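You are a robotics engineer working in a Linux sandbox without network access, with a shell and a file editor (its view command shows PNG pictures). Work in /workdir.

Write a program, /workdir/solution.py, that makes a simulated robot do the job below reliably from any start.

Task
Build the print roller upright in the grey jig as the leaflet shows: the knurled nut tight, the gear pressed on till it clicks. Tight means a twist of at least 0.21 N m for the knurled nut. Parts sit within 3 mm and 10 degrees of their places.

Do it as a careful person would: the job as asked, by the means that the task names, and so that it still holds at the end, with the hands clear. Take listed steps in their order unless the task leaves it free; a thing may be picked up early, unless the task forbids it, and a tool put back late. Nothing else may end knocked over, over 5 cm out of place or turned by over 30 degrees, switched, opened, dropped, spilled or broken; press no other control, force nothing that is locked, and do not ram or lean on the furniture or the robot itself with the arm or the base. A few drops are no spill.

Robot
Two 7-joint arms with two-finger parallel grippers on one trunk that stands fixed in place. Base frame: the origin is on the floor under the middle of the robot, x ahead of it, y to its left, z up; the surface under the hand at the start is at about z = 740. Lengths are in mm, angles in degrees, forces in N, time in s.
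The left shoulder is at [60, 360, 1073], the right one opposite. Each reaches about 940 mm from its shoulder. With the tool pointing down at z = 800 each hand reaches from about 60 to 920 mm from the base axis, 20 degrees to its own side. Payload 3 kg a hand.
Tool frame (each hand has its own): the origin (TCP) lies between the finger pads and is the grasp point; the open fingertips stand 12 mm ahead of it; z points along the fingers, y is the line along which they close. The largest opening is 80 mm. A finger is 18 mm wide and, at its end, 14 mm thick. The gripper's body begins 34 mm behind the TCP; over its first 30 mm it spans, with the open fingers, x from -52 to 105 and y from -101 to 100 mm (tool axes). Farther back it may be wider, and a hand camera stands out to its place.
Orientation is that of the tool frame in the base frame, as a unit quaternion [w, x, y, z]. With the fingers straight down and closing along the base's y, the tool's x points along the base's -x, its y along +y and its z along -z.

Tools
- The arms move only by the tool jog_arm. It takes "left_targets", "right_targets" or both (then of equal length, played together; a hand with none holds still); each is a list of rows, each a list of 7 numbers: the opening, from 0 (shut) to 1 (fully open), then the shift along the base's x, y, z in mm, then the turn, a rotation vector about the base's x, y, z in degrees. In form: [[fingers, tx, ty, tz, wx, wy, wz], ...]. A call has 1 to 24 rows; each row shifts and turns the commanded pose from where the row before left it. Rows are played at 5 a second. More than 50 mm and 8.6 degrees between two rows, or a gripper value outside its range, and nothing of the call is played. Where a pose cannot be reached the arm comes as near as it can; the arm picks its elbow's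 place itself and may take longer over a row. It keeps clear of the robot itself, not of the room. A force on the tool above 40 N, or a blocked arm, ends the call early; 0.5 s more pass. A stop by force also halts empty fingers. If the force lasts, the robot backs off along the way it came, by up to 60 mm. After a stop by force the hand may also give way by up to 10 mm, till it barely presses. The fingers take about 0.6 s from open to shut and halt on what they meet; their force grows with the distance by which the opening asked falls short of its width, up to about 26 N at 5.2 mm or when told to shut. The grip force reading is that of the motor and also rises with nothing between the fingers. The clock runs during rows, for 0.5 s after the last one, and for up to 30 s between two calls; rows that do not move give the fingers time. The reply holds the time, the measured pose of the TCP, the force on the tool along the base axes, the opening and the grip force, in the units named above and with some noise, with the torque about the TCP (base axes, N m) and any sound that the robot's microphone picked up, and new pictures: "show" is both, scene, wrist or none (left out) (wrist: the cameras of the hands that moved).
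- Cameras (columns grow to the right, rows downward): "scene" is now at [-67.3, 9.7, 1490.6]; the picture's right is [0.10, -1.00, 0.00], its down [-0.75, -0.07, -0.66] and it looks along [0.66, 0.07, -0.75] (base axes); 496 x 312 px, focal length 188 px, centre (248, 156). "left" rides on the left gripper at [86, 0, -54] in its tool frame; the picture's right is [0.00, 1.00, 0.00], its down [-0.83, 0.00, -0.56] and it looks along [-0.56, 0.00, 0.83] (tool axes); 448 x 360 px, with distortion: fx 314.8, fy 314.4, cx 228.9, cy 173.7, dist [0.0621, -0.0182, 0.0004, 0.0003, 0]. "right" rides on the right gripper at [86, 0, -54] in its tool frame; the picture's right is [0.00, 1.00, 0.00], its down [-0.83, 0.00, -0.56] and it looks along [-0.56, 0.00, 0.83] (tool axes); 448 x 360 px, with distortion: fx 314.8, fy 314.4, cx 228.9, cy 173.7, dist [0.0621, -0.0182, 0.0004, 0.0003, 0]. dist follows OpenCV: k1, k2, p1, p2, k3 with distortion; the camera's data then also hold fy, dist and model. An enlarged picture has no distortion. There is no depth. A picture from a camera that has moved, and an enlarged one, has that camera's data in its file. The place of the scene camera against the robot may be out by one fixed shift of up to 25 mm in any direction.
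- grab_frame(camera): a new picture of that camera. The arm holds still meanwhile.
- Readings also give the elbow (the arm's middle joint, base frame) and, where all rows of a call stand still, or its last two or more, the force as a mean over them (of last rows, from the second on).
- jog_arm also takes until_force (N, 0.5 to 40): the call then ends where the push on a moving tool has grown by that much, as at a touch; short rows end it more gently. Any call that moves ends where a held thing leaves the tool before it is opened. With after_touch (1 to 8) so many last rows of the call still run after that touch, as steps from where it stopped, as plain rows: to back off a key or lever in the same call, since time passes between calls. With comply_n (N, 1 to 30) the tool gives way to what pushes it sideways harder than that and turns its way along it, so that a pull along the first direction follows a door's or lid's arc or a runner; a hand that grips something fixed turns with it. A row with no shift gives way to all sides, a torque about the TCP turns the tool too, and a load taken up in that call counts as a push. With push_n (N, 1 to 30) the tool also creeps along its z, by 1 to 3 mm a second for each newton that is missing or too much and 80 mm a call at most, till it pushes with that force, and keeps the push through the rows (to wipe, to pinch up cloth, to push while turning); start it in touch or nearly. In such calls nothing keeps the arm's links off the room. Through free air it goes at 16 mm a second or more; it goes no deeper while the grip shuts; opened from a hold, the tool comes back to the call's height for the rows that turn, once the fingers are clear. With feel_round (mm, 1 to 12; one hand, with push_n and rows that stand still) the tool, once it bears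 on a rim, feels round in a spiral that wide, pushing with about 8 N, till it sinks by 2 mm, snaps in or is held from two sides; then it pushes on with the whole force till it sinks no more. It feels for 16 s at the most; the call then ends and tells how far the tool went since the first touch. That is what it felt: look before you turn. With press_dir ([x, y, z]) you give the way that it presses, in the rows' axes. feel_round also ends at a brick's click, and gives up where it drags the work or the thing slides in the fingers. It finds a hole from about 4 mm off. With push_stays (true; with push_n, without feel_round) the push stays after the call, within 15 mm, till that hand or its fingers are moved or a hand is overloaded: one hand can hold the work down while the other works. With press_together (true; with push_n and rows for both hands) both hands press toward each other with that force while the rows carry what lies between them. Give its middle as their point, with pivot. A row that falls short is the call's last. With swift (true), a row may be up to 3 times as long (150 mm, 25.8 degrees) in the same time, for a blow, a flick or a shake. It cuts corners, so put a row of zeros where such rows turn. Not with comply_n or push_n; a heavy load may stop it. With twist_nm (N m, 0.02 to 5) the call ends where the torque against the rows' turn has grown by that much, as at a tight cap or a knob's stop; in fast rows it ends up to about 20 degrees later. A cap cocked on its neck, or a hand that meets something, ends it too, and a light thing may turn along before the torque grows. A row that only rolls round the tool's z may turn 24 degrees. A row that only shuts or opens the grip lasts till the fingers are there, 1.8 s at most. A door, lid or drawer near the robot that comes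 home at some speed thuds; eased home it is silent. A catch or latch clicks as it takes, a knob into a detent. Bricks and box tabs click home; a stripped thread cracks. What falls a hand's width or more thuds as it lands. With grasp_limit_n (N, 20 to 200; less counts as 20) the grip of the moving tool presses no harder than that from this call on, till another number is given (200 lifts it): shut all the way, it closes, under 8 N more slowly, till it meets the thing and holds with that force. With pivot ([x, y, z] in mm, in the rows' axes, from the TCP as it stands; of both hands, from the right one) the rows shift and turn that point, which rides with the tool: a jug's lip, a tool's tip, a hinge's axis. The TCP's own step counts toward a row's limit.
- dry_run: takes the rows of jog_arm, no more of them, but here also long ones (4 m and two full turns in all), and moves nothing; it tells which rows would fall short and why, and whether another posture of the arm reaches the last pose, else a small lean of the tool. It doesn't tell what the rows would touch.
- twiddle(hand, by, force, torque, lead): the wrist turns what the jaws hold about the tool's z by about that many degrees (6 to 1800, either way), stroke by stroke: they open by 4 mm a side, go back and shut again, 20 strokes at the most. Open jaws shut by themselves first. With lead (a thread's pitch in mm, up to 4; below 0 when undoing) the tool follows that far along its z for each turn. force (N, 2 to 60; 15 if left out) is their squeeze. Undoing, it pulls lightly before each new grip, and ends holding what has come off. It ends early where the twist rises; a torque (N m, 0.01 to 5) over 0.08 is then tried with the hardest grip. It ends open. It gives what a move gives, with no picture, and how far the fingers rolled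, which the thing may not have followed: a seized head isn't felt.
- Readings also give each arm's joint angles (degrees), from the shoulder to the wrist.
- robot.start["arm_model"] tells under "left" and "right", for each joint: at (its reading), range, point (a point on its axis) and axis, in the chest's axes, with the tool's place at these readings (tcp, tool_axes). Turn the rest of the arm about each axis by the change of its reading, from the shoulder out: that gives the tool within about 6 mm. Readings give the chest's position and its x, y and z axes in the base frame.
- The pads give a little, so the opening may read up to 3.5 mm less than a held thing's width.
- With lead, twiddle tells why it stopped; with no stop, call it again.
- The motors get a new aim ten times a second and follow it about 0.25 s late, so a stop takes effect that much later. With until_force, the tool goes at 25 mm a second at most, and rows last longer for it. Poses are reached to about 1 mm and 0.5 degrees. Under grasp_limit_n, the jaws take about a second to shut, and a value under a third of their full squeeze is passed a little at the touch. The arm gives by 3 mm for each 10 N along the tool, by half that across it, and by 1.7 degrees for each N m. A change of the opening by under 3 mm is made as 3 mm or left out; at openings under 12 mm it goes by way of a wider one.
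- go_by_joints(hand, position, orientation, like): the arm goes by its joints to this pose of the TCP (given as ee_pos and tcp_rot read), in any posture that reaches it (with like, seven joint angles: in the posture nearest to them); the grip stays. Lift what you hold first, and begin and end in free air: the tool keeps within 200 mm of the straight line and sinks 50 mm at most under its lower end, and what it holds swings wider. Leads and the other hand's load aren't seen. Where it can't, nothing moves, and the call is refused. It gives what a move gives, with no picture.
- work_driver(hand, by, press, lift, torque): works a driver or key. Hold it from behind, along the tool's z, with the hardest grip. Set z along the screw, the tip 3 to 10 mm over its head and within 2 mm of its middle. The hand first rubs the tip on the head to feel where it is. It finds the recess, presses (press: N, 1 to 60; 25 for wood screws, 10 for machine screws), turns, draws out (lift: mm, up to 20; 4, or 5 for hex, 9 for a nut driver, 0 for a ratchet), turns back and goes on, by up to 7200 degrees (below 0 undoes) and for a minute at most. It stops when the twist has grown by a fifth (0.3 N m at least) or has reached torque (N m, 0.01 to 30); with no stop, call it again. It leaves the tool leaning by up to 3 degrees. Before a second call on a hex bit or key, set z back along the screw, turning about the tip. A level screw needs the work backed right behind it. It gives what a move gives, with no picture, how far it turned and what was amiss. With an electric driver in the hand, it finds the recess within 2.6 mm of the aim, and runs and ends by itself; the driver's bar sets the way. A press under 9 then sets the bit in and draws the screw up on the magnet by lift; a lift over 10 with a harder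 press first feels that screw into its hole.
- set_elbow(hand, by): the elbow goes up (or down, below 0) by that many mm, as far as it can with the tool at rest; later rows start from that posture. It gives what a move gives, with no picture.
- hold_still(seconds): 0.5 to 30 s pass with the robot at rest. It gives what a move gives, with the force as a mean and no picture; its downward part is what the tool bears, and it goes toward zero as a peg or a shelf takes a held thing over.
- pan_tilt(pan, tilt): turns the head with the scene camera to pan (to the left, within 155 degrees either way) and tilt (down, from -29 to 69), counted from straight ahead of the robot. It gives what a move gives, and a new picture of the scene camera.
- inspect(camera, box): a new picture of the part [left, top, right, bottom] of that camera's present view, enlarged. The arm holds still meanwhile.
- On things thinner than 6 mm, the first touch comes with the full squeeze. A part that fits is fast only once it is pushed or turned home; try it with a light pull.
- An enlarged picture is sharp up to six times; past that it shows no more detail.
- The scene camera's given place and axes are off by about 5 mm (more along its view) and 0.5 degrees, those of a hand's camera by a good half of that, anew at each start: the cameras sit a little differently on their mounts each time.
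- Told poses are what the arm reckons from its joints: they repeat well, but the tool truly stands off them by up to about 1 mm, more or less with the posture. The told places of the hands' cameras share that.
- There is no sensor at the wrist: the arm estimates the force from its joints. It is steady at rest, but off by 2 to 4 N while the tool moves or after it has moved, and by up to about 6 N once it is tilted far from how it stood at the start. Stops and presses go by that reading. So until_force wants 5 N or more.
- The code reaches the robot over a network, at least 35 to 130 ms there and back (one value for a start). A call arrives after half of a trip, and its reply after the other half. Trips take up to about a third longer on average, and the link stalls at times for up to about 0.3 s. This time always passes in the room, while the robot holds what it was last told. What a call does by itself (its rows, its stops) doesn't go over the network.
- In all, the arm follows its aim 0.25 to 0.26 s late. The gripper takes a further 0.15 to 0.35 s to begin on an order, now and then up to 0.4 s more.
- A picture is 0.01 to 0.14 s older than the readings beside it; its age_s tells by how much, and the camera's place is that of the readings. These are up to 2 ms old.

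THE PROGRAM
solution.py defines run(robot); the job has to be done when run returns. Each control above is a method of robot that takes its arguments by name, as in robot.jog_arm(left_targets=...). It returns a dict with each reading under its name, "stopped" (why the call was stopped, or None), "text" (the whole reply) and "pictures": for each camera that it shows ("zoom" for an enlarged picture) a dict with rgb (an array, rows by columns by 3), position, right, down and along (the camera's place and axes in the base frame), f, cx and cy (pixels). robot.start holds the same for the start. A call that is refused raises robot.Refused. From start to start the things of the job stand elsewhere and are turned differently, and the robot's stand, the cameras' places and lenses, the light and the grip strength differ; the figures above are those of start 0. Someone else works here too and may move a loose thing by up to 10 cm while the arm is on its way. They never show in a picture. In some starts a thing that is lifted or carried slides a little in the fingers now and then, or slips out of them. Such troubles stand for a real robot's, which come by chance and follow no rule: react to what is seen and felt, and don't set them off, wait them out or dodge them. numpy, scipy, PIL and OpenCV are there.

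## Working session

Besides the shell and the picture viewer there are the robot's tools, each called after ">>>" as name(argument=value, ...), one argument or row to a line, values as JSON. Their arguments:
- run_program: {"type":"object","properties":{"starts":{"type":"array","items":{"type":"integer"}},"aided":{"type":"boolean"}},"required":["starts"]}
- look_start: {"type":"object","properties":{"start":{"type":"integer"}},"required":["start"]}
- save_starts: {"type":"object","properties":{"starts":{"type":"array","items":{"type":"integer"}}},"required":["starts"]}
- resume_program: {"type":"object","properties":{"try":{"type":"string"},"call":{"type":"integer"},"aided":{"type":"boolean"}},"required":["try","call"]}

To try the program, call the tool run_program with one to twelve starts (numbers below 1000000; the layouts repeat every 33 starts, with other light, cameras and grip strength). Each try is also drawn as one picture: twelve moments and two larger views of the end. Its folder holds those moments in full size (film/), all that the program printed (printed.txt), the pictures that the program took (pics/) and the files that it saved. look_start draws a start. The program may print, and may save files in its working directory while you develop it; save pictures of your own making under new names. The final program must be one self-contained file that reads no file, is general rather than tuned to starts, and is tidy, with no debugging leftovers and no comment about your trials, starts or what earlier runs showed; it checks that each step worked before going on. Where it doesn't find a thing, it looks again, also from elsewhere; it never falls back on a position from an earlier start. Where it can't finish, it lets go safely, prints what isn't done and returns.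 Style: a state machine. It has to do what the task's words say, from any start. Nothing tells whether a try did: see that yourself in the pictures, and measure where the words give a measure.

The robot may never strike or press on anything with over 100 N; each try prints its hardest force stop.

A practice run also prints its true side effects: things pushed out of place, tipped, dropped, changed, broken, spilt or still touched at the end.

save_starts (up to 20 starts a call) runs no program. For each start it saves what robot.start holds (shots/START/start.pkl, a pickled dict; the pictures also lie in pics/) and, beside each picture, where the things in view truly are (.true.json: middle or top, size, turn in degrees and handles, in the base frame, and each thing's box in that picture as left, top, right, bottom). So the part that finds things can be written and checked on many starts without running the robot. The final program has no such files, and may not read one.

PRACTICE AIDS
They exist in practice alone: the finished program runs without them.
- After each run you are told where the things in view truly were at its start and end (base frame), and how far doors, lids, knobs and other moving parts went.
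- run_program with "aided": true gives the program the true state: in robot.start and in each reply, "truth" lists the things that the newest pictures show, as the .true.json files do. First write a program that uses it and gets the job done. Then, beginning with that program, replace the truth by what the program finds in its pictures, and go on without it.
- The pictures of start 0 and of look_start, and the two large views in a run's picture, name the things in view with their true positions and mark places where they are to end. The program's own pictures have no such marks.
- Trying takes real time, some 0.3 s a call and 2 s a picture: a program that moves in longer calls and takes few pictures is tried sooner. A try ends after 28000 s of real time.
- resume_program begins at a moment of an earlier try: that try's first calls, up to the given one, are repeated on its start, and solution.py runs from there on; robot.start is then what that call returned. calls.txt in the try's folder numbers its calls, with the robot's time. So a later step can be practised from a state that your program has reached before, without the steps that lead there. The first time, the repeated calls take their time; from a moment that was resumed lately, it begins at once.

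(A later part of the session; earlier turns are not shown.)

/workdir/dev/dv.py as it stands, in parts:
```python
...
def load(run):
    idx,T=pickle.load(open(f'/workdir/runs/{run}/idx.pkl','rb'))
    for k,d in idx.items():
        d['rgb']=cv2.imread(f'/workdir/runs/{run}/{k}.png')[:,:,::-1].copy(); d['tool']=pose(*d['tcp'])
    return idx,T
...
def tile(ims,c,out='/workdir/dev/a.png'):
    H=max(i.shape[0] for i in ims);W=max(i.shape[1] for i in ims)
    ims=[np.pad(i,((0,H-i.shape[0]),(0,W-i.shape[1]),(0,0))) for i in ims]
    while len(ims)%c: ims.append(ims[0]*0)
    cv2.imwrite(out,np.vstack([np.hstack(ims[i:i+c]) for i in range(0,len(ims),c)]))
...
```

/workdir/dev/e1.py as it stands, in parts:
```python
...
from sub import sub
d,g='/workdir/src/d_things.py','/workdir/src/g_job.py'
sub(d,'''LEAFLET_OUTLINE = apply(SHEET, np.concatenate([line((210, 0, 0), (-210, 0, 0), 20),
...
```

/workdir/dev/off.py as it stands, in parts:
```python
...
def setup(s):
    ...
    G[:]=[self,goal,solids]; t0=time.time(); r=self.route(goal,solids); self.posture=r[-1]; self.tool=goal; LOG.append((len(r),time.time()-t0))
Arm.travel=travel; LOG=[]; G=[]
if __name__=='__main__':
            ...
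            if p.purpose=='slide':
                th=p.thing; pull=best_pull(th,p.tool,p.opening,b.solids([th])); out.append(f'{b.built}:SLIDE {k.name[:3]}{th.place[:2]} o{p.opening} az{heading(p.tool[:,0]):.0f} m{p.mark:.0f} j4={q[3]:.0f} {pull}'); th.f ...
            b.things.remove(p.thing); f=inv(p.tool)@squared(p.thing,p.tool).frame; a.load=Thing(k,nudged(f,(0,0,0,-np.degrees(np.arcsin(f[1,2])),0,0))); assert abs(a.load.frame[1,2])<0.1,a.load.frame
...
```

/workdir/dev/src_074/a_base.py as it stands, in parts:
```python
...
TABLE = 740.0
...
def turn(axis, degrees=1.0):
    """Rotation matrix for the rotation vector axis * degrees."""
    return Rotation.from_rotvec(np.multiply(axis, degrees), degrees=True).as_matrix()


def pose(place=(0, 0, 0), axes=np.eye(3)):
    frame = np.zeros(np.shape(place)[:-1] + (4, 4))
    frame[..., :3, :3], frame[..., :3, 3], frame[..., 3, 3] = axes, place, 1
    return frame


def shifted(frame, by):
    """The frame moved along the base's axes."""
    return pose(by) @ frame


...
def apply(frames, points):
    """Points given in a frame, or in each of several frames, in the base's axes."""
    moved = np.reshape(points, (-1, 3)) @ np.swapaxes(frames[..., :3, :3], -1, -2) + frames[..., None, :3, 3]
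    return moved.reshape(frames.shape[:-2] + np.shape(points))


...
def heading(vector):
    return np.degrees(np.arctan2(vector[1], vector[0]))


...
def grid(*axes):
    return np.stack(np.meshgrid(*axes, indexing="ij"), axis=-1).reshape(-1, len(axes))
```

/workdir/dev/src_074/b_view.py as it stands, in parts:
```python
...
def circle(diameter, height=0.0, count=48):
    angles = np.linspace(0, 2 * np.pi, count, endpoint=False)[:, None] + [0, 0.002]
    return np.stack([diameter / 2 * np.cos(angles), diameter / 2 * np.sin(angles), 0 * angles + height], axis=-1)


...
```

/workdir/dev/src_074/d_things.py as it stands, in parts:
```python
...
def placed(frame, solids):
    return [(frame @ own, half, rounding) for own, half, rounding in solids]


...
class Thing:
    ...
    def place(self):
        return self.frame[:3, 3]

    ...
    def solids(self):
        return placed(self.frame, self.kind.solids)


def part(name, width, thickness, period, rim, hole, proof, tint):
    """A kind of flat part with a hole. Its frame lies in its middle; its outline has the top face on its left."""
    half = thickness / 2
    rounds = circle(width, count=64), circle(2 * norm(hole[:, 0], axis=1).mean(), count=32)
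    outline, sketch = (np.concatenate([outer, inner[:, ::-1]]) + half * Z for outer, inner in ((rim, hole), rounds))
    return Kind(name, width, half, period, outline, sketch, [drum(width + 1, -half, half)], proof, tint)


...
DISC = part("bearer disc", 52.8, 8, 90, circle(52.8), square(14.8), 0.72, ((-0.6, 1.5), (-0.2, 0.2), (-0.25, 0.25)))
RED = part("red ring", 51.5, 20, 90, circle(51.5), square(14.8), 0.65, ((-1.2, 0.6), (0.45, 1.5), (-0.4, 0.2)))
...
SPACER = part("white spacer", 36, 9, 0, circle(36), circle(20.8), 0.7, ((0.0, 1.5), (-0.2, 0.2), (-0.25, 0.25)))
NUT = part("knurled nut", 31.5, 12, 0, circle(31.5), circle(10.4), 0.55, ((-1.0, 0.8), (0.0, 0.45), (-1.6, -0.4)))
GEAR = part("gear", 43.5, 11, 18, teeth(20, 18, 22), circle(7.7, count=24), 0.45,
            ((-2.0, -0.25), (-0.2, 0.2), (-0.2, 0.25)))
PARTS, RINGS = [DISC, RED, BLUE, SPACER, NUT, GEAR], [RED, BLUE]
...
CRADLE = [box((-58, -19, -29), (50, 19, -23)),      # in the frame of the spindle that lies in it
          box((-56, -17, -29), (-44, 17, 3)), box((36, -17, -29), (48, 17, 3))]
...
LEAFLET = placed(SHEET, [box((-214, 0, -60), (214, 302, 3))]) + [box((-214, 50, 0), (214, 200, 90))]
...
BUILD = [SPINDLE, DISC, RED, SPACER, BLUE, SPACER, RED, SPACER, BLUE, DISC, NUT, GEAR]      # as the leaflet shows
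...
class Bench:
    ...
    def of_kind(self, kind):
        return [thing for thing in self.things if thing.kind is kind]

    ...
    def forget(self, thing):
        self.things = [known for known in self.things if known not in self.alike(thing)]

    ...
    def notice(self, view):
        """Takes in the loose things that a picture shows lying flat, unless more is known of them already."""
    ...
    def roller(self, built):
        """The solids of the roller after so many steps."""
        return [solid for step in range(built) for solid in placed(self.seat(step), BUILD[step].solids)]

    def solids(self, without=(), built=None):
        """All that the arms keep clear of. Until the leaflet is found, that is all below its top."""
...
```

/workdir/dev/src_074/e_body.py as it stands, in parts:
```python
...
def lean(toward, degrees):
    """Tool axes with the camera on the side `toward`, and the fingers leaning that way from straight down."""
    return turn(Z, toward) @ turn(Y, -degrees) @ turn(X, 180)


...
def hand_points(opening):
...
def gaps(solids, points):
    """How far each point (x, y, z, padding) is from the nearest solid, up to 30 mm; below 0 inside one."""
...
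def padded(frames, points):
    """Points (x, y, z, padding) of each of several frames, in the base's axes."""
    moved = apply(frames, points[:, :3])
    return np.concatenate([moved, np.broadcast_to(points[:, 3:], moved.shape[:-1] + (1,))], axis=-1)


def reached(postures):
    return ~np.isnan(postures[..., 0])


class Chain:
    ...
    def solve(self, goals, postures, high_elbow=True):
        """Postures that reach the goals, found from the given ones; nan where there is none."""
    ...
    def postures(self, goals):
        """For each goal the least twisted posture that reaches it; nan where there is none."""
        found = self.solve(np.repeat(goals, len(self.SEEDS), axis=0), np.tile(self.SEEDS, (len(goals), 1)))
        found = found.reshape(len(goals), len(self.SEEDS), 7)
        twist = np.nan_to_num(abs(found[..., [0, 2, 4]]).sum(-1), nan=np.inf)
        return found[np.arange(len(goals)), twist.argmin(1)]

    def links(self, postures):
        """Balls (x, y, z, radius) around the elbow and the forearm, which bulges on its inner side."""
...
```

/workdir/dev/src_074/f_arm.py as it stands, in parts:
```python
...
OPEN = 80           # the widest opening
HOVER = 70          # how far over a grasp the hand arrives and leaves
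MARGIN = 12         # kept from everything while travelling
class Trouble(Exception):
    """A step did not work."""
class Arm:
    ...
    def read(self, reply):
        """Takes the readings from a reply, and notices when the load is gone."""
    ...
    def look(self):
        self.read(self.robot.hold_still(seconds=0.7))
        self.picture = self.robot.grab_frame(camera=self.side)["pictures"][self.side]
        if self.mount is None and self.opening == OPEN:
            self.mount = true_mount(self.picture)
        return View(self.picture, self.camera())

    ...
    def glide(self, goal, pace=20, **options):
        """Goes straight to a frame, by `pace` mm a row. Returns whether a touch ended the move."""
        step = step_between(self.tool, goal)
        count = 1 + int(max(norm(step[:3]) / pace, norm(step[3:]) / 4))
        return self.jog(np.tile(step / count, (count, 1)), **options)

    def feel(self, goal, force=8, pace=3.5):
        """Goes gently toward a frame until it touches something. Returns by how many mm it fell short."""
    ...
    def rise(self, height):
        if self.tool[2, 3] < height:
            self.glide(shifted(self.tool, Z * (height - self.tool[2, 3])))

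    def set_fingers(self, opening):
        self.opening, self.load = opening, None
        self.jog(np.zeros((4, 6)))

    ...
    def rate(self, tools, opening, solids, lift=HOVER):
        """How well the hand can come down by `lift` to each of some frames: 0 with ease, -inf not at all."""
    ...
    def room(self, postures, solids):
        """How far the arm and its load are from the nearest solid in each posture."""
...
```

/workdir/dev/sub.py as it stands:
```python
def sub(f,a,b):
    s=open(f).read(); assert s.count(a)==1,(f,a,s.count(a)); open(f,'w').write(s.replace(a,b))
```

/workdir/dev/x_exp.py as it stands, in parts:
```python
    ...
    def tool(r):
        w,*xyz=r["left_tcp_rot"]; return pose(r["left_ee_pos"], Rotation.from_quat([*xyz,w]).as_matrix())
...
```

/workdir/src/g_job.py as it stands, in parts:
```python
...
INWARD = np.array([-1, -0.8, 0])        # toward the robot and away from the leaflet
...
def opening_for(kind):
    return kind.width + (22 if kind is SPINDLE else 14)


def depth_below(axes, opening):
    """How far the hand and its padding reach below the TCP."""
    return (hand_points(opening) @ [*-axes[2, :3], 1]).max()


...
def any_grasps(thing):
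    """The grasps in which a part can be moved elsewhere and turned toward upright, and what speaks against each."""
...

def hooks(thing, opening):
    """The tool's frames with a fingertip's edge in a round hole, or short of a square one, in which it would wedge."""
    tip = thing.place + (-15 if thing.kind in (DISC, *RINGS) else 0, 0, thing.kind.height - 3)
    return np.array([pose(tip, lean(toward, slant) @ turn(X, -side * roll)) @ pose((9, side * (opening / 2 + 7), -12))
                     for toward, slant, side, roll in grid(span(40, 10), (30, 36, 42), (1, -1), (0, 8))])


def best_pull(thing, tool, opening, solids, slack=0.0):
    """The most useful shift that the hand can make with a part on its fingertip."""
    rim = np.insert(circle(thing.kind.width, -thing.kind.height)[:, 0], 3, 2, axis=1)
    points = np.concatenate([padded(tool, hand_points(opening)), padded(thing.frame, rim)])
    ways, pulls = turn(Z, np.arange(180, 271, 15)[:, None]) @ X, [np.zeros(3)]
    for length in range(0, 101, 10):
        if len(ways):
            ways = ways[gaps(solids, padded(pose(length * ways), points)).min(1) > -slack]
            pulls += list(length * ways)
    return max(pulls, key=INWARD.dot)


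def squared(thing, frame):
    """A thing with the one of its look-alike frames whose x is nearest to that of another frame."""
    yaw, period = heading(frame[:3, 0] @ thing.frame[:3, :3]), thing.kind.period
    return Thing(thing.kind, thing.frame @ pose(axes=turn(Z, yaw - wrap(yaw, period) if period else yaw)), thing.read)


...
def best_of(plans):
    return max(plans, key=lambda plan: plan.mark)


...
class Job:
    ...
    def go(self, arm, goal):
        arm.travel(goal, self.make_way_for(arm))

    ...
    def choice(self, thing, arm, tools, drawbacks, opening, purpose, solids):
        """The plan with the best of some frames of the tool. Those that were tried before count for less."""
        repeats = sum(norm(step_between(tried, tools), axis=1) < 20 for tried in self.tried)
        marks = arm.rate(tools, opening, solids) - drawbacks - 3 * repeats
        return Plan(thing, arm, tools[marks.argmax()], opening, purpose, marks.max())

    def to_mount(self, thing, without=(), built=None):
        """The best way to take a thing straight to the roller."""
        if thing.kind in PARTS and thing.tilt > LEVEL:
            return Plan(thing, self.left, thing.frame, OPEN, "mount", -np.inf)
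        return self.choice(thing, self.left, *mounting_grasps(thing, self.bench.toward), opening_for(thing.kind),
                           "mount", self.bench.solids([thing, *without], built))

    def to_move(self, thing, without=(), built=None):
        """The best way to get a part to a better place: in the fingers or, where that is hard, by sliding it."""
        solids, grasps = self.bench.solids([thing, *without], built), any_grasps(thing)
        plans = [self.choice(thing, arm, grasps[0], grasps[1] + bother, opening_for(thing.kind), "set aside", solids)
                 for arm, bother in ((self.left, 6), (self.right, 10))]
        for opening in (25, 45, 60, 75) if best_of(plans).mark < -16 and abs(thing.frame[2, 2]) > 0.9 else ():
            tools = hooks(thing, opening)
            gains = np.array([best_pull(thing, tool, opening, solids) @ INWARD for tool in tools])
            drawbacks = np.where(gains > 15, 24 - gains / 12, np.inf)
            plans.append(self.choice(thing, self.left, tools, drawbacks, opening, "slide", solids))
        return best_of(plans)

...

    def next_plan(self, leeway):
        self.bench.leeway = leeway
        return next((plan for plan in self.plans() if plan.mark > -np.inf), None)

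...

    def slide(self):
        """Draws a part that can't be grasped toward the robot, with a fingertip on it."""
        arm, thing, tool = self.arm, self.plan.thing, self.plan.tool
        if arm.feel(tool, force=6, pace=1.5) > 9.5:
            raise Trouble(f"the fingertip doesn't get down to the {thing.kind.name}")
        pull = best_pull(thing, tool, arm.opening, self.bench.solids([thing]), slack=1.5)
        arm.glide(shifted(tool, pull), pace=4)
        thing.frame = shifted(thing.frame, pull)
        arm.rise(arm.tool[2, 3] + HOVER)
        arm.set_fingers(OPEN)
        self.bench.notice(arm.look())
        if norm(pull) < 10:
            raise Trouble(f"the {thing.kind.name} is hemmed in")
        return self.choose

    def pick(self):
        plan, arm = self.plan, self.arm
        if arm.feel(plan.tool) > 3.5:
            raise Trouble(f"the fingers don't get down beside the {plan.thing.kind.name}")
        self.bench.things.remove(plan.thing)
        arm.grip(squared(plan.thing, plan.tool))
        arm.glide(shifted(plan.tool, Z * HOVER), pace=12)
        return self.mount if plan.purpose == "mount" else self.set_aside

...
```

```bash
cd /workdir/dev && cat > near.py <<'E'
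# coverage of the planner for parts that fell near the jig
from off import *
def rest(b,kind,xy,yaw):
    """rough resting frame of a part dropped at xy (jig frame) or None"""
    r,h=kind.width/2,kind.height; p=np.array(xy,float)
    if norm((abs(p)-20).clip(0))<r+0.5: return None
    c=np.clip(p,-45,45); d=norm(p-c)
    w=apply(b.jig,(*p,0))
    if gaps(placed(b.cradle,CRADLE)+placed(b.leaflet,LEAFLET),np.array([[w[0],w[1],TABLE+3,r]])).min()<0: return None
    if d>=r: return pose((w[0],w[1],TABLE+h),turn(Z,yaw))
    if d==0: return pose((w[0],w[1],TABLE+6+h),turn(Z,yaw))
    t=np.degrees(np.arctan2(6,r+d)); out=heading(p-c)
    f=pose((w[0],w[1],0),turn(Z,out)@turn(Y,t)@turn(Z,yaw)); f[2,3]=TABLE+Thing(kind,f).depth
    return f
def cases(n,seed):
    rng=np.random.default_rng(seed); J={s:setup(s) for s in (0,3,6,19)}
    while n:
        s=rng.choice([0,0,3,3,6,6,19]); j=J[s]; b=j.bench; kind=[DISC,DISC,RED,RED,SPACER,NUT,GEAR][rng.integers(7)]
        xy=rng.uniform(-100,100,2); f=rest(b,kind,xy,rng.uniform(0,90))
        if f is None: continue
        n-=1; yield s,j,kind,xy,f
if __name__=='__main__':
  for s,j,kind,xy,f in cases(int(sys.argv[1]),int(sys.argv[2])):
    b=j.bench; t=Thing(kind,f); b.things=[t]; o=[]
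    for built in (1,9):
        b.built=built; t0=time.time(); p=j.to_mount(t)
        if p.mark==-np.inf: p=j.to_move(t)
        o.append(f"{p.purpose if p.mark>-np.inf else 'NONE':9} {p.arm.side[0]} {p.mark:5.0f} {time.time()-t0:2.0f}s")
    print(f'{s:2} {kind.name[:4]}',xy.astype(int),f'r{norm(xy):.0f} t{t.tilt:.0f} |',' | '.join(o),flush=True)
E
export OMP_NUM_THREADS=1 OPENBLAS_NUM_THREADS=1; (timeout 500 python near.py 60 1 > /tmp/n1.txt &  timeout 500 python near.py 60 2 > /tmp/n2.txt; wait); cat /tmp/n1.txt /tmp/n2.txt | wc -l; grep -h "NONE\|slide" /tmp/n1.txt /tmp/n2.txt
```

```text
120
 0 knur [-43  -2] r44 t0 | NONE      l  -inf  3s | NONE      l  -inf  4s
 6 gear [44  8] r46 t0 | NONE      l  -inf  2s | NONE      l  -inf  4s
 6 bear [93  3] r94 t0 | NONE      l  -inf  3s | NONE      l  -inf  4s
 3 whit [70 18] r73 t0 | NONE      l  -inf  2s | NONE      l  -inf  4s
 0 bear [63 36] r74 t8 | NONE      l  -inf  3s | NONE      l  -inf  5s
19 bear [ 60 -61] r86 t7 | set aside l   -17  4s | NONE      l  -inf  5s
 3 whit [-13  73] r75 t0 | set aside l    -6  1s | slide     l   -47  4s
19 bear [52 39] r66 t10 | NONE      l  -inf  3s | NONE      l  -inf  5s
 0 whit [67 45] r82 t0 | NONE      l  -inf  2s | NONE      l  -inf  4s
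 6 whit [83 37] r92 t0 | NONE      l  -inf  2s | NONE      l  -inf  4s
19 red  [ 57 -40] r70 t9 | NONE      l  -inf  3s | NONE      l  -inf  5s
19 bear [97 51] r110 t0 | NONE      l  -inf  3s | NONE      l  -inf  4s
 0 knur [21 61] r65 t0 | set aside l   -17  2s | NONE      l  -inf  4s
 3 red  [54  5] r55 t10 | NONE      l  -inf  3s | NONE      l  -inf  5s
 6 bear [ 90 -69] r114 t0 | slide     l   -13  4s | slide     l   -13  4s
 6 bear [ 43 -44] r62 t0 | set aside l   -16  1s | NONE      l  -inf  3s
 0 red  [ 76 -36] r85 t0 | NONE      l  -inf  2s | NONE      l  -inf  3s
 3 red  [ 74 -16] r77 t0 | NONE      l  -inf  2s | NONE      l  -inf  3s
 0 whit [ 38 -67] r78 t0 | slide     l   -13  3s | set aside r   -18  3s
 3 bear [92 29] r97 t0 | NONE      l  -inf  2s | NONE      l  -inf  3s
 3 red  [ 2 78] r78 t0 | set aside l    -6  0s | slide     l   -21  4s
19 red  [84 -5] r85 t0 | NONE      l  -inf  2s | NONE      l  -inf  3s
 3 whit [69 28] r76 t0 | NONE      l  -inf  2s | NONE      l  -inf  4s
 6 red  [18 72] r75 t0 | set aside l    -9  1s | NONE      l  -inf  4s
 0 gear [ 67 -22] r71 t0 | NONE      l  -inf  3s | NONE      l  -inf  4s
 6 whit [ 53 -18] r56 t13 | NONE      l  -inf  3s | NONE      l  -inf  4s
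 0 bear [ 66 -80] r104 t0 | slide     l   -13  5s | slide     l   -15  5s
 3 whit [-27  39] r48 t0 | NONE      l  -inf  3s | NONE      l  -inf  4s
 3 red  [92 42] r101 t0 | NONE      l  -inf  3s | NONE      l  -inf  4s
 0 knur [ 76 -77] r109 t0 | slide     l   -15  5s | slide     l   -21  6s
 6 bear [ 39 -43] r59 t0 | set aside l   -16  0s | NONE      l  -inf  4s
 0 whit [ 46 -46] r66 t16 | NONE      l  -inf  2s | NONE      l  -inf  4s
 0 gear [ 91 -65] r113 t0 | NONE      l  -inf  5s | NONE      l  -inf  5s
19 whit [ 86 -29] r91 t0 | NONE      l  -inf  3s | NONE      l  -inf  4s
 0 bear [87 23] r91 t0 | NONE      l  -inf  2s | NONE      l  -inf  4s
 6 knur [ -8 -44] r45 t0 | NONE      l  -inf  2s | NONE      l  -inf  4s
 0 knur [ 67 -30] r74 t0 | NONE      l  -inf  2s | NONE      l  -inf  4s
 3 bear [ 78 -39] r88 t0 | NONE      l  -inf  2s | NONE      l  -inf  3s
```

```bash
cd /workdir/dev && cat > near2.py <<'E'
# which hooks / grasps could reach the parts for which there's no plan
from near import *
import re,collections
def hooks2(thing,opening,ways):
    short=15 if thing.kind in (DISC,*RINGS) else 0
    out=[]
    for toward,slant,side,roll in ways:
        tip=thing.place-turn(Z,toward)@X*short*np.sign(slant)+Z*(thing.kind.height-3)
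        out.append(pose(tip,lean(toward,slant)@turn(X,-side*roll))@pose((9*np.sign(slant),side*(opening/2+7),-12)))
    return np.array(out)
seed=int(sys.argv[1]); L=open(f'/tmp/n{seed}.txt').read().splitlines(); res=[]
for l,(s,j,kind,xy,f) in zip(L,cases(60,seed)):
    if 'NONE' not in l: continue
    b=j.bench; t=Thing(kind,f); b.things=[t]; b.built=9; sol=b.solids([t]); t0=time.time()
    ways=grid(range(0,360,15),(-32,-15,5,20,36,50),(1,-1),(0,8,18)); ok=[]
    for op in (0,25,50,78):
        T=hooks2(t,op,ways); low=np.array([x[2,3]-depth_below(x,op) for x in T])>TABLE-1
        for a in (j.left,j.right):
            m=a.rate(T[low],op,sol); ok+=[(mm,a.side[0],op,*w) for mm,w in zip(m,ways[low]) if mm>-np.inf]
    ok.sort(reverse=True)
    LEVEL=-1; g,d=any_grasps(t); LEVEL=5; mg=max(a.rate(g,opening_for(kind),sol).max() for a in (j.left,j.right))
    res.append((l,ok))
    print(l.split('|')[0],f'grasp {mg:.0f}',len(ok),[(int(o[0]),o[1],*map(int,o[2:])) for o in ok[:2]],f'{time.time()-t0:.0f}s',flush=True)
pickle.dump(res,open(f'/tmp/h{seed}.pkl','wb'))
E
export OMP_NUM_THREADS=1 OPENBLAS_NUM_THREADS=1; (timeout 570 python near2.py 1 > /tmp/h1.txt &  timeout 570 python near2.py 2 > /tmp/h2.txt; wait); cat /tmp/h1.txt /tmp/h2.txt
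```

```text
 0 knur [-43  -2] r44 t0  grasp -inf 88 [(-3, 'r', 78, 0, 50, 1, 0), (-3, 'l', 78, 300, 50, 1, 0)] 17s
 6 gear [44  8] r46 t0  grasp -inf 14 [(-5, 'l', 25, 255, 50, -1, 0), (-5, 'l', 50, 255, 50, -1, 0)] 17s
 6 bear [93  3] r94 t0  grasp -inf 24 [(0, 'l', 25, 240, 36, -1, 18), (0, 'l', 0, 240, 36, -1, 18)] 19s
 3 whit [70 18] r73 t0  grasp -inf 39 [(0, 'l', 78, 45, -32, -1, 0), (0, 'l', 0, 255, 50, -1, 8)] 16s
 0 bear [63 36] r74 t8  grasp -inf 24 [(0, 'l', 78, 270, 36, -1, 18), (0, 'l', 50, 270, 36, -1, 18)] 22s
19 bear [ 60 -61] r86 t7  grasp -inf 48 [(0, 'l', 0, 60, 50, 1, 8), (0, 'l', 0, 45, 50, -1, 8)] 22s
19 bear [52 39] r66 t10  grasp -inf 4 [(-10, 'l', 0, 300, 50, -1, 8), (-10, 'l', 0, 300, 36, 1, 8)] 21s
 0 whit [67 45] r82 t0  grasp -inf 15 [(0, 'l', 25, 75, -32, 1, 18), (0, 'l', 25, 270, 36, -1, 8)] 19s
 6 whit [83 37] r92 t0  grasp -inf 66 [(0, 'l', 78, 60, -32, -1, 0), (0, 'l', 50, 255, 36, -1, 18)] 20s
19 red  [ 57 -40] r70 t9  grasp -inf 17 [(0, 'l', 0, 60, 50, -1, 0), (0, 'l', 0, 75, 50, 1, 18)] 20s
19 bear [97 51] r110 t0  grasp -inf 0 [] 19s
 0 knur [21 61] r65 t0  grasp -inf 65 [(0, 'l', 78, 60, -32, 1, 18), (-1, 'l', 0, 300, 36, -1, 0)] 19s
 3 red  [54  5] r55 t10  grasp -inf 74 [(0, 'l', 78, 255, 50, -1, 18), (0, 'l', 78, 240, 36, -1, 18)] 19s
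 6 bear [ 43 -44] r62 t0  grasp -inf 262 [(0, 'r', 50, 75, 50, -1, 18), (0, 'r', 25, 90, 50, 1, 18)] 20s
 0 red  [ 76 -36] r85 t0  grasp -inf 1 [(-15, 'r', 25, 60, 50, -1, 8)] 19s
 3 red  [ 74 -16] r77 t0  grasp -inf 22 [(0, 'l', 0, 240, 50, -1, 18), (0, 'l', 25, 240, 50, -1, 18)] 16s
 3 bear [92 29] r97 t0  grasp -inf 59 [(0, 'l', 25, 270, 36, -1, 8), (0, 'l', 25, 270, 36, -1, 0)] 17s
19 red  [84 -5] r85 t0  grasp -inf 0 [] 18s
 3 whit [69 28] r76 t0  grasp -inf 50 [(0, 'l', 78, 60, -32, -1, 8), (0, 'l', 50, 255, 36, -1, 8)] 19s
 6 red  [18 72] r75 t0  grasp -inf 428 [(0, 'l', 78, 300, 36, -1, 8), (0, 'l', 78, 300, 36, -1, 0)] 17s
 0 gear [ 67 -22] r71 t0  grasp -inf 0 [] 17s
 6 whit [ 53 -18] r56 t13  grasp -inf 0 [] 19s
 3 whit [-27  39] r48 t0  grasp -inf 87 [(-9, 'r', 50, 15, 50, -1, 0), (-9, 'r', 50, 0, 36, -1, 0)] 17s
 3 red  [92 42] r101 t0  grasp -inf 179 [(0, 'l', 78, 300, 36, -1, 0), (0, 'l', 78, 285, 36, -1, 8)] 19s
 6 bear [ 39 -43] r59 t0  grasp -inf 256 [(0, 'r', 78, 105, 50, -1, 0), (0, 'r', 25, 75, 50, 1, 0)] 18s
 0 whit [ 46 -46] r66 t16  grasp -inf 7 [(-9, 'r', 0, 45, 50, -1, 18), (-12, 'r', 0, 60, 50, -1, 8)] 20s
 0 gear [ 91 -65] r113 t0  grasp -inf 1 [(-35, 'r', 78, 15, 50, 1, 0)] 22s
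19 whit [ 86 -29] r91 t0  grasp -inf 0 [] 19s
 0 bear [87 23] r91 t0  grasp -inf 5 [(-1, 'l', 0, 270, 36, -1, 8), (-2, 'l', 0, 255, 36, -1, 18)] 20s
 6 knur [ -8 -44] r45 t0  grasp -inf 134 [(-3, 'r', 78, 90, 50, -1, 0), (-3, 'r', 78, 75, 50, 1, 0)] 18s
 0 knur [ 67 -30] r74 t0  grasp -inf 0 [] 20s
 3 bear [ 78 -39] r88 t0  grasp -inf 56 [(0, 'r', 78, 75, 50, -1, 18), (0, 'r', 25, 75, 50, 1, 8)] 20s
```

```bash
cd /workdir && grep -n -A7 "approach slide" runs/073_start600/log.txt | tail -22 | cut -c1-220; grep -h "the commanded" -r runs/*/printed.txt | head -2 | cut -c1-500; python - <<'E'
import pickle,collections,numpy as np
R=sum((pickle.load(open(f'/tmp/h{s}.pkl','rb')) for s in (1,2)),[])
def cov(f): return sum(any(o[0]>-12 and f(*o[1:]) for o in ok) for _,ok in R)
print('all',cov(lambda *a:True))
print('left',cov(lambda a,op,t,sl,sd,r:a=='l'))
print('pos slant',cov(lambda a,op,t,sl,sd,r:sl>30))
print('pos slant left',cov(lambda a,op,t,sl,sd,r:sl>30 and a=='l'))
print('pos slant roll<10',cov(lambda a,op,t,sl,sd,r:sl>30 and r<10))
print('pos slant roll 8',cov(lambda a,op,t,sl,sd,r:sl>30 and r==8))
print('pos slant roll 8,18',cov(lambda a,op,t,sl,sd,r:sl>30 and r>0))
for ops in ((0,78),(25,78),(0,50),(25,50,78)): print(ops,cov(lambda a,op,t,sl,sd,r:sl>30 and op in ops))
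E
```

```text
37:72 219s   approach slide 1.0 [944.3 307.2 750. ] az-21.0 up[ 0.   0.  57.3] true [943.0, 306.0, 750.0] yaw -21.0 tilt 0
38-74 227s     jog_arm {'until_force': 6} {'stopped': 'stopped in row 14 (left hand): touch'} [898.9, 335.8, 783.0] [-0.3, 0.0, 2.5] [-0.48, -0.04, -0.18]
39-75 228s     jog_arm {'until_force': 6} {'stopped': 'stopped in row 4 (left hand): touch'} [898.4, 335.3, 782.8] [-0.6, -2.8, 2.9] [-0.3, 0.04, -0.07]
40-75 228s     feel 6.4 [898.4 335.3 782.8]
41-77 231s choose 0 approach ('red ring', 'left', 'slide', -15.3, '[915.8 321.3 771.9] az40.0 up[ 29.4  24.6 -42.6]') 12 13.0
42-78 245s     travel left 2 [915.5 321.5 842. ] [  7  66  -3  57 -49  36 -98] [ 0  0  0  0 -1  0  0] 0.1
43:82 250s   approach slide 1.0 [945.  307.1 750. ] az-20.5 up[ 0.   0.  57.3] true [944.0, 305.0, 750.0] yaw -21.0 tilt 0
44-84 257s     jog_arm {'until_force': 6} {'stopped': 'stopped in row 15 (left hand): touch'} [917.7, 320.8, 778.0] [-1.5, -1.3, 2.2] [-0.24, -0.08, 0.01]
45-85 259s     jog_arm {'until_force': 6} {'stopped': 'stopped in row 5 (left hand): touch'} [916.6, 321.0, 777.9] [-1.6, -0.5, 2.2] [-0.26, -0.11, -0.02]
46-85 259s     feel 6.0 [916.6 321.  777.9]
47-91 270s choose 0 approach ('red ring', 'left', 'set aside', -6.3, '[848.4 281.2 756.4] az0.0 up[ 14.8  -0.  -55.3]') 12 3.8
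48-92 277s     travel left 2 [848.5 281.  826.3] [   4   55    2   74   -5   35 -171] [0 0 1 0 0 0 0] 0.1
49-96 283s   approach pick 0.97 [848.5 282.4 750. ] az-20.3 up[ 0.   0.  57.3] true [849.0, 280.0, 750.0] yaw -21.0 tilt 0
50-97 286s     feel 0.6 [848.5 282.6 757. ]
  38.7 rel [  0.   0. -30.] [0. 0. 0.]: p[762.2, 134.9, 841.5] q[36, 48, -14, 104, -149, 60, -4] F[-0.4, 1.5, -0.2] T[0.13, -0.14, -0.12] w13.8 g25.9 {'stopped': "stopped in row 10 (left hand): the force on the tool changed by as much as was asked; the commanded pose now lies on the row's line, as far along as the tool got", 'stopped in row 10 (left hand)': "the force on the tool changed by as much as was asked; the commanded pose now lies on the row's line, as far along as the tool got"}
 101.6 rel [  0.   0. 200.] [0. 0. 0.]: p[658.3, 201.9, 963.0] q[23, 19, -9, 109, 3, 51, -16] F[-2.5, 0.1, -0.3] T[0.04, -0.15, 0.07] w40.8 g0.1 {'stopped': 'stopped in row 5 (left hand): the held thing left the tool; the commanded pose is now the measured one', 'heard': 'thud', 'stopped in row 5 (left hand)': 'the held thing left the tool; the commanded pose is now the measured one'}
all 24
left 23
pos slant 24
pos slant left 23
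pos slant roll<10 23
pos slant roll 8 23
pos slant roll 8,18 24
(0, 78) 24
(25, 78) 22
(0, 50) 24
(25, 50, 78) 22
```

```bash
cd /workdir && python - <<'E'
import sys,re; sys.path.insert(0,'dev')
from sub import sub
f='src/g_job.py'; s=open(f).read()
a=s.index('def hooks('); b=s.index('def squared(')
s=s[:a]+'''def hooks(thing, opening):
    """The tool's frames with a fingertip's edge in a round hole, or short of a square one, in which it would wedge."""
    tip, tools = np.array([-15 if thing.kind in (DISC, *RINGS) else 0, 0, thing.kind.height - 3]), []
    for toward, slant, side, roll in grid(range(0, 360, 10), (30, 36, 42, 50), (1, -1), (0, 8)):
        edge = pose(thing.place + turn(Z, toward) @ tip, lean(toward, slant) @ turn(X, -side * roll))
        tools.append(edge @ pose((9, side * (opening / 2 + 7), -12)))
    return np.array([tool for tool in tools if tool[2, 3] - depth_below(tool, opening) > TABLE - 1])


def free_pulls(thing, tool, opening, solids, slack=0.0):
    """The shifts for which there is room, for the hand and the part on its fingertip."""
    rim = circle(thing.kind.width, (7 - thing.kind.height) * thing.frame[2, 2])[:, 0]
    points = np.concatenate([padded(tool, hand_points(opening)), padded(thing.frame, np.insert(rim, 3, 2, axis=1))])
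    ways, pulls = turn(Z, np.arange(75, 301, 15)[:, None]) @ X, [np.zeros(3)]
    for length in range(10, 101, 10):
        if len(ways):
            ways = ways[gaps(solids, padded(pose(length * ways), points)).min(1) > -slack]
            pulls += list(length * ways)
    return np.array(pulls)


'''+s[b:]
a=s.index('    def to_move('); b=s.index('    def next_plan(')
s=s[:a]+'''    def to_carry(self, thing, without=(), built=None):
        """The best way to take a part to a better place in the fingers of either hand."""
        solids, (tools, drawbacks) = self.bench.solids([thing, *without], built), any_grasps(thing)
        return best_of(self.choice(thing, arm, tools, drawbacks + bother, opening_for(thing.kind), "set aside", solids)
                       for arm, bother in ((self.left, 6), (self.right, 10)))

    def gains(self, thing, pulls):
        """How much each shift helps a part toward the robot and out from under the roller."""
        clearances = norm((thing.place + pulls - self.bench.jig[:3, 3])[:, :2], axis=1).clip(max=125)
        return pulls @ INWARD + 4 * bool(self.bench.built) * (clearances - clearances[0])

    def to_move(self, thing, without=()):
        """The best way to get a part to a better place: in the fingers or, where that is hard, by sliding it."""
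        solids, plans = self.bench.solids([thing, *without]), [self.to_carry(thing, without)]
        for opening in (0, 25, 45, 60, 75) if plans[0].mark < -16 and abs(thing.frame[2, 2]) > 0.9 else ():
            tools = hooks(thing, opening)
            marks = self.left.rate(tools, opening, solids)
            tools = tools[np.argsort(-marks)[:np.isfinite(marks).sum().clip(1, 40)]]
            gains = np.array([self.gains(thing, free_pulls(thing, tool, opening, solids)).max() for tool in tools])
            drawbacks = np.where(gains > 15, 24 - gains.clip(max=130) / 12, np.inf)
            plans.append(self.choice(thing, self.left, tools, drawbacks, opening, "slide", solids))
        return best_of(plans)

    def plans(self):
        """What might be taken next, in order of preference."""
        bench, kind = self.bench, BUILD[self.bench.built]
        parts = [thing for thing in bench.things if thing.kind in PARTS]
        far = [part for part in parts if part.kind is not kind and part.place[0] > bench.jig[0, 3] - 100]
        for plan in sorted(map(self.to_move, far), key=lambda plan: -plan.mark):    # first what the roller will shut in
            without = parts if plan.purpose == "slide" else ()
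            later = (planner(plan.thing, without, len(BUILD)) for planner in (self.to_mount, self.to_carry))
            if all(plan.mark > other.mark + 1 for other in later):
                yield plan
        ways = list(itertools.product([self.to_mount] + [self.to_move] * (kind in PARTS), bench.of_kind(kind)))
        yield best_of(planner(thing) for planner, thing in ways)
        for planner, thing in ways:         # at last the neighbours that are in the hand's way
            plan = planner(thing, without=parts)
            hand = padded(plan.tool, hand_points(plan.opening))
            for other in parts:
                if plan.mark > -np.inf and other is not thing and gaps(other.solids, hand).min() <= 0:
                    yield self.to_move(other)

'''+s[b:]
a=s.index('    def slide('); b=s.index('    def pick(')
s=s[:a]+'''    def slide(self):
        """Draws a part that can't be grasped into the open, with a fingertip on it."""
        arm, thing, solids = self.arm, self.plan.thing, self.bench.solids([self.plan.thing])
        if arm.feel(self.plan.tool, force=6, pace=1.5) > 9.5:
            raise Trouble(f"the fingertip doesn't get down to the {thing.kind.name}")
        pulls = free_pulls(thing, self.plan.tool, arm.opening, solids, slack=1.5)
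        ends = arm.chain.solve(shifted(arm.tool, pulls), np.tile(arm.posture, (len(pulls), 1)), high_elbow=False)
        possible = reached(ends) & (gaps(solids, arm.chain.links(np.nan_to_num(ends))).min(1) > MARGIN / 2)
        pull = pulls[np.argmax(self.gains(thing, pulls) * possible)]
        arm.glide(shifted(arm.tool, pull - 3.5 * Z), pace=4)
        arm.rise(arm.tool[2, 3] + HOVER)
        arm.set_fingers(OPEN)
        self.bench.forget(thing)
        self.bench.notice(arm.look())
        if norm(pull) < 5:
            raise Trouble(f"the {thing.kind.name} is hemmed in")
        return self.choose

'''+s[b:]
open(f,'w').write(s)
sub('dev/off.py',"pull=best_pull(th,p.tool,p.opening,b.solids([th]));","pull=do_pull(j,p,q);")
sub('dev/off.py',"Arm.travel=travel;","""def do_pull(j,p,q):
    a=p.arm; sol=j.bench.solids([p.thing]); pulls=free_pulls(p.thing,p.tool,p.opening,sol,slack=1.5)
    ends=a.chain.solve(shifted(p.tool,pulls),np.tile(q,(len(pulls),1)),high_elbow=False)
    ok=reached(ends)&(gaps(sol,a.chain.links(np.nan_to_num(ends))).min(1)>MARGIN/2)
    return pulls[np.argmax(j.gains(p.thing,pulls)*ok)]
Arm.travel=travel;""")
E
sed -i 's/TABLE+6+h/TABLE+8+h/; s/np.arctan2(6,r+d)/np.arctan2(8,r+d)/' dev/near.py
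cat > dev/near3.py <<'E'
from near import *
seed=int(sys.argv[1]); L=open(f'/tmp/n{seed}.txt').read().splitlines()
for l,(s,j,kind,xy,f) in zip(L,cases(60,seed)):
    if 'NONE' not in l and 'slide' not in l: continue
    b=j.bench; t=Thing(kind,f); b.built=9; t0=time.time(); o=[]; j.tried=[]
    for a in(j.left,j.right): a.tool=a.rest; a.posture=a.chain.postures(a.rest[None])[0]
    for k in range(4):
        b.things=[t]; p=best_of([j.to_mount(t),j.to_move(t)])
        if p.mark==-np.inf: o.append('NONE'); break
        j.tried.append(p.tool)
        try: j.go(p.arm,shifted(p.tool,Z*HOVER))
        except Trouble as e: o.append('NOWAY'); continue
        if p.purpose!='slide': o.append(f'{p.purpose} {p.mark:.0f}'); break
        q=p.arm.chain.solve(p.tool[None],p.arm.posture[None],high_elbow=False)[0]; pull=do_pull(j,p,q)
        o.append(f'slide{p.mark:.0f} az{heading(p.tool[:,0]):.0f} o{p.opening} {pull[:2].astype(int)}')
        p.arm.tool=shifted(p.tool,pull+Z*HOVER); p.arm.posture=p.arm.chain.solve(p.arm.tool[None],q[None],high_elbow=False)[0]
        if not reached(p.arm.posture): o.append('NORISE'); break
        r=p.arm.room(p.arm.posture[None],b.solids([t]))[0]
        if r<0: o.append(f'RISE{r:.0f}')
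        g=rest(b,kind,apply(inv(b.jig),t.place+pull)[:2],20); t=Thing(kind,shifted(t.frame,pull) if g is None else g)
    print(l.split('|')[0],', '.join(o),f'{time.time()-t0:.0f}s',flush=True)
E
awk 'length>120' src/*.py; cd dev; export OMP_NUM_THREADS=1 OPENBLAS_NUM_THREADS=1; (timeout 570 python near3.py 1 > /tmp/k1.txt &  timeout 570 python near3.py 2 > /tmp/k2.txt; wait); cat /tmp/k1.txt /tmp/k2.txt
```

```text
 0 knur [-43  -2] r44 t0  slide-15 az70 o45 [-70 -70], mount -0 18s
 6 gear [44  8] r46 t0  NOWAY, NOWAY, NOWAY, NOWAY 126s
 6 bear [93  3] r94 t0  slide-15 az-120 o0 [  5 -19], slide-22 az-110 o25 [ 5 -8], slide-35 az60 o45 [-50 -86], set aside -6 32s
 3 whit [70 18] r73 t0  slide-13 az-110 o0 [18 67], set aside -8 11s
 0 bear [63 36] r74 t8  slide-13 az-90 o60 [-70  70], set aside -17 23s
19 bear [ 60 -61] r86 t7  slide-13 az60 o0 [-70 -70], mount -1 15s
 3 whit [-13  73] r75 t0  slide-13 az-110 o45 [-100    0], mount -1 12s
19 bear [52 39] r66 t10  slide-17 az-80 o0 [ 0 50], set aside -15 10s
 0 whit [67 45] r82 t0  slide-14 az-90 o0 [-12  48], set aside -6 11s
 6 whit [83 37] r92 t0  slide-13 az-120 o0 [ 10 -38], slide-21 az-110 o0 [ 0 90], set aside -7 23s
19 red  [ 57 -40] r70 t9  slide-13 az60 o0 [-50 -86], mount -1 10s
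19 bear [97 51] r110 t0  NONE 8s
 0 knur [21 61] r65 t0  slide-14 az-80 o75 [-49  49], NONE 21s
 3 red  [54  5] r55 t10  slide-13 az-110 o0 [20 77], set aside -8 12s
 6 bear [ 90 -69] r114 t0  slide-13 az60 o0 [-70 -70], mount -1 21s
 6 bear [ 43 -44] r62 t0  slide-13 az80 o0 [-50 -86], mount -1 18s
 0 red  [ 76 -36] r85 t0  NONE 9s
 3 red  [ 74 -16] r77 t0  slide-18 az-120 o0 [  0 100], set aside -8 11s
 0 whit [ 38 -67] r78 t0  slide-13 az60 o0 [-70 -70], mount -1 12s
 3 bear [92 29] r97 t0  slide-14 az-100 o0 [-20  77], set aside -9 13s
 3 red  [ 2 78] r78 t0  slide-13 az-40 o0 [-100    0], mount -1 15s
19 red  [84 -5] r85 t0  NONE 9s
 3 whit [69 28] r76 t0  slide-14 az-100 o0 [ 0 70], set aside -7 12s
 6 red  [18 72] r75 t0  slide-13 az-60 o0 [-100    0], mount -1 13s
 0 gear [ 67 -22] r71 t0  NONE 9s
 6 whit [ 53 -18] r56 t13  NONE 9s
 0 bear [ 66 -80] r104 t0  slide-13 az20 o75 [-70 -70], mount -1 17s
 3 whit [-27  39] r48 t0  slide-18 az-80 o45 [-96 -25], mount -0 17s
 3 red  [92 42] r101 t0  slide-13 az-80 o75 [ 25 -43], slide-21 az-90 o0 [ 5 -8], slide-23 az-110 o75 [  0 -20], RISE-2, NONE 49s
 0 knur [ 76 -77] r109 t0  slide-15 az30 o75 [-70 -70], set aside -6 14s
 6 bear [ 39 -43] r59 t0  slide-13 az70 o0 [-50 -86], mount -1 19s
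 0 whit [ 46 -46] r66 t16  slide-24 az60 o0 [-70 -70], mount -1 11s
 0 gear [ 91 -65] r113 t0  NONE 10s
19 whit [ 86 -29] r91 t0  NONE 9s
 0 bear [87 23] r91 t0  slide-21 az-90 o0 [ 5 19], slide-19 az-60 o60 [ 7 28], set aside -7 20s
 6 knur [ -8 -44] r45 t0  slide-15 az70 o75 [-70 -70], mount -0 17s
 0 knur [ 67 -30] r74 t0  NONE 9s
 3 bear [ 78 -39] r88 t0  slide-19 az70 o0 [-2 -9], slide-15 az80 o0 [-50 -86], mount -1 22s
```

```bash
cd /workdir && diff <(cat dev/src_074/*.py) <(cat src/*.py) | grep -c '^[<>]'; pgrep -fa python | head; grep -n "def gains\|def free_pulls\|def to_carry\|seen = share" src/g_job.py
```

```text
79
79:def free_pulls(thing, tool, opening, solids, slack=0.0):
235:    def to_carry(self, thing, without=(), built=None):
241:    def gains(self, thing, pulls):
566:        seen = share > 0.88 * kind.proof and tinted(view, kind, frame) > 0.55
```

```bash
cd /workdir/dev; export OMP_NUM_THREADS=1 OPENBLAS_NUM_THREADS=1; (python off.py 6 19 26 $(seq 0 5) $(seq 7 14) > /tmp/o0.txt 2>&1 &  python off.py $(seq 15 18) $(seq 20 25) $(seq 27 32) > /tmp/o1.txt 2>&1; wait); cat /tmp/o0.txt /tmp/o1.txt | sed 's/\[az[^]]*\]//g' | cut -c1-330
```

```text
Still running in the background as job /tmp/bash_jobs.1000/b102a89a2959 (pid 14420).
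```

```bash
cat /tmp/bash_jobs.1000/b102a89a2959/stdout
```

```text
6 91s 0.4 side90 0:l-whi[834 188] 0:l-blu[825 109] 0:SLIDE red[943. 306.] o0 az20 m-14 j4=48 [-96.59 -25.88   0.  ] 0:l-red[846 280] spindle m-9
19 71s 0.7 side90 0:l-blu[923 196] 0:SLIDE whi[940. 371.] o75 az-10 m-17 j4=46 [-25.88 -96.59   0.  ] 0:l-whi[914 274] spindle m-19 6:l-red[761 356] 8:l-blu[707 271]
26 63s 0.9 side-90 0:l-red[816  29] 0:SLIDE whi[935. 276.] o60 az-50 m-33 j4=32 [-70.   0.   0.] 0:l-whi[865 276] spindle m-9 9:l-bea[694 211]
0 47s 3.3 side-90 0:l-blu[878 150] 0:l-whi[871 250] spindle m-16 6:l-red[658 202]
1 43s 0.4 side90 0:l-whi[802 140] 0:l-red[875  23] spindle m-16 11:l-gea[286 221]
2 74s 0.4 side90 0:l-blu[805  66] 0:l-whi[884 281] spindle m-14 6:r-red[ 822 -105] 10:l-knu[290 156] 11:l-gea[363 232]
3 38s 0.4 side90 0:l-blu[812 204] 0:l-bea[635 121] 0:l-red[797  62] spindle m-11
4 32s 1.0 side90 spindle m-20
5 74s 1.0 side-90 0:l-whi[811  36] 0:l-red[885 171] 0:l-blu[882  50] spindle m-19 9:l-bea[726  48]
7 53s 0.7 side90 0:l-bea[745 207] 0:l-red[831 197] spindle m-15 11:l-gea[389 319]
8 57s 0.9 side-90 0:l-whi[885  71] spindle m-11 10:l-knu[669 270]
9 49s 0.7 side90 0:l-whi[817 290] 0:l-whi[818 153] spindle m-19 !blu
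10 45s 0.3 side90 0:l-whi[799 119] spindle m-11 11:l-gea[398 311]
11 45s 0.7 side90 0:l-whi[886 272] spindle m-9 8:l-blu[651 219] 11:l-gea[342 394]
12 54s 0.9 side-90 0:l-red[861 194] 0:l-blu[822  28] spindle m-19
13 49s 1.0 side-90 0:l-red[843  59] 0:l-whi[907 155] spindle m-7 6:r-red[852 -73]
14 49s 0.4 side90 0:l-knu[845 276] 0:l-whi[858 124] spindle m-9 !red
15 46s 0.9 side-90 0:l-red[855  72] spindle m-19 8:l-blu[633 197]
16 46s 0.4 side90 0:l-red[816 219] 0:l-knu[818 289] spindle m-12
17 32s 0.3 side90 0:l-blu[812  49] spindle m-9
18 42s 0.4 side90 0:l-whi[814 182] 0:l-blu[845  49] spindle m-11
20 31s 0.5 side90 spindle m-9 11:l-gea[311 130]
21 64s 0.4 side90 spindle m-9 6:l-red[811 106] 7:l-whi[873 348] !blu 11:l-gea[325 180]
22 50s 0.3 side90 0:l-red[835 134] 0:l-whi[801  51] spindle m-21 11:l-gea[375 338]
23 42s 0.8 side90 0:l-whi[827 262] spindle m-25 1:l-bea[639 239] 9:l-bea[484 415]
24 58s 0.8 side90 spindle m-20 7:l-whi[843 195] 11:l-gea[386 322]
25 52s 0.4 side90 0:l-whi[692 211] 0:l-blu[819 168] 0:l-blu[808  64] spindle m-25 6:l-red[774 -27]
27 57s 4.8 side90 0:l-red[838  92] spindle m-9 !whi 7:l-whi[660 260]
28 75s 0.7 side90 0:l-red[823 176] 0:l-whi[831 100] spindle m-25 10:l-knu[796 -13]
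29 56s 0.5 side90 0:l-blu[738 311] 0:l-red[877 139] 0:l-whi[857 365] spindle m-11
30 47s 0.3 side90 0:l-knu[880 238] 0:l-whi[871 121] spindle m-19
31 56s 0.9 side-90 0:l-knu[725  68] 0:l-whi[844 195] spindle m-25 6:r-red[859 -64]
32 58s 0.5 side90 0:l-red[825 180] 0:l-knu[828 314] spindle m-7 8:l-blu[818  10]
```

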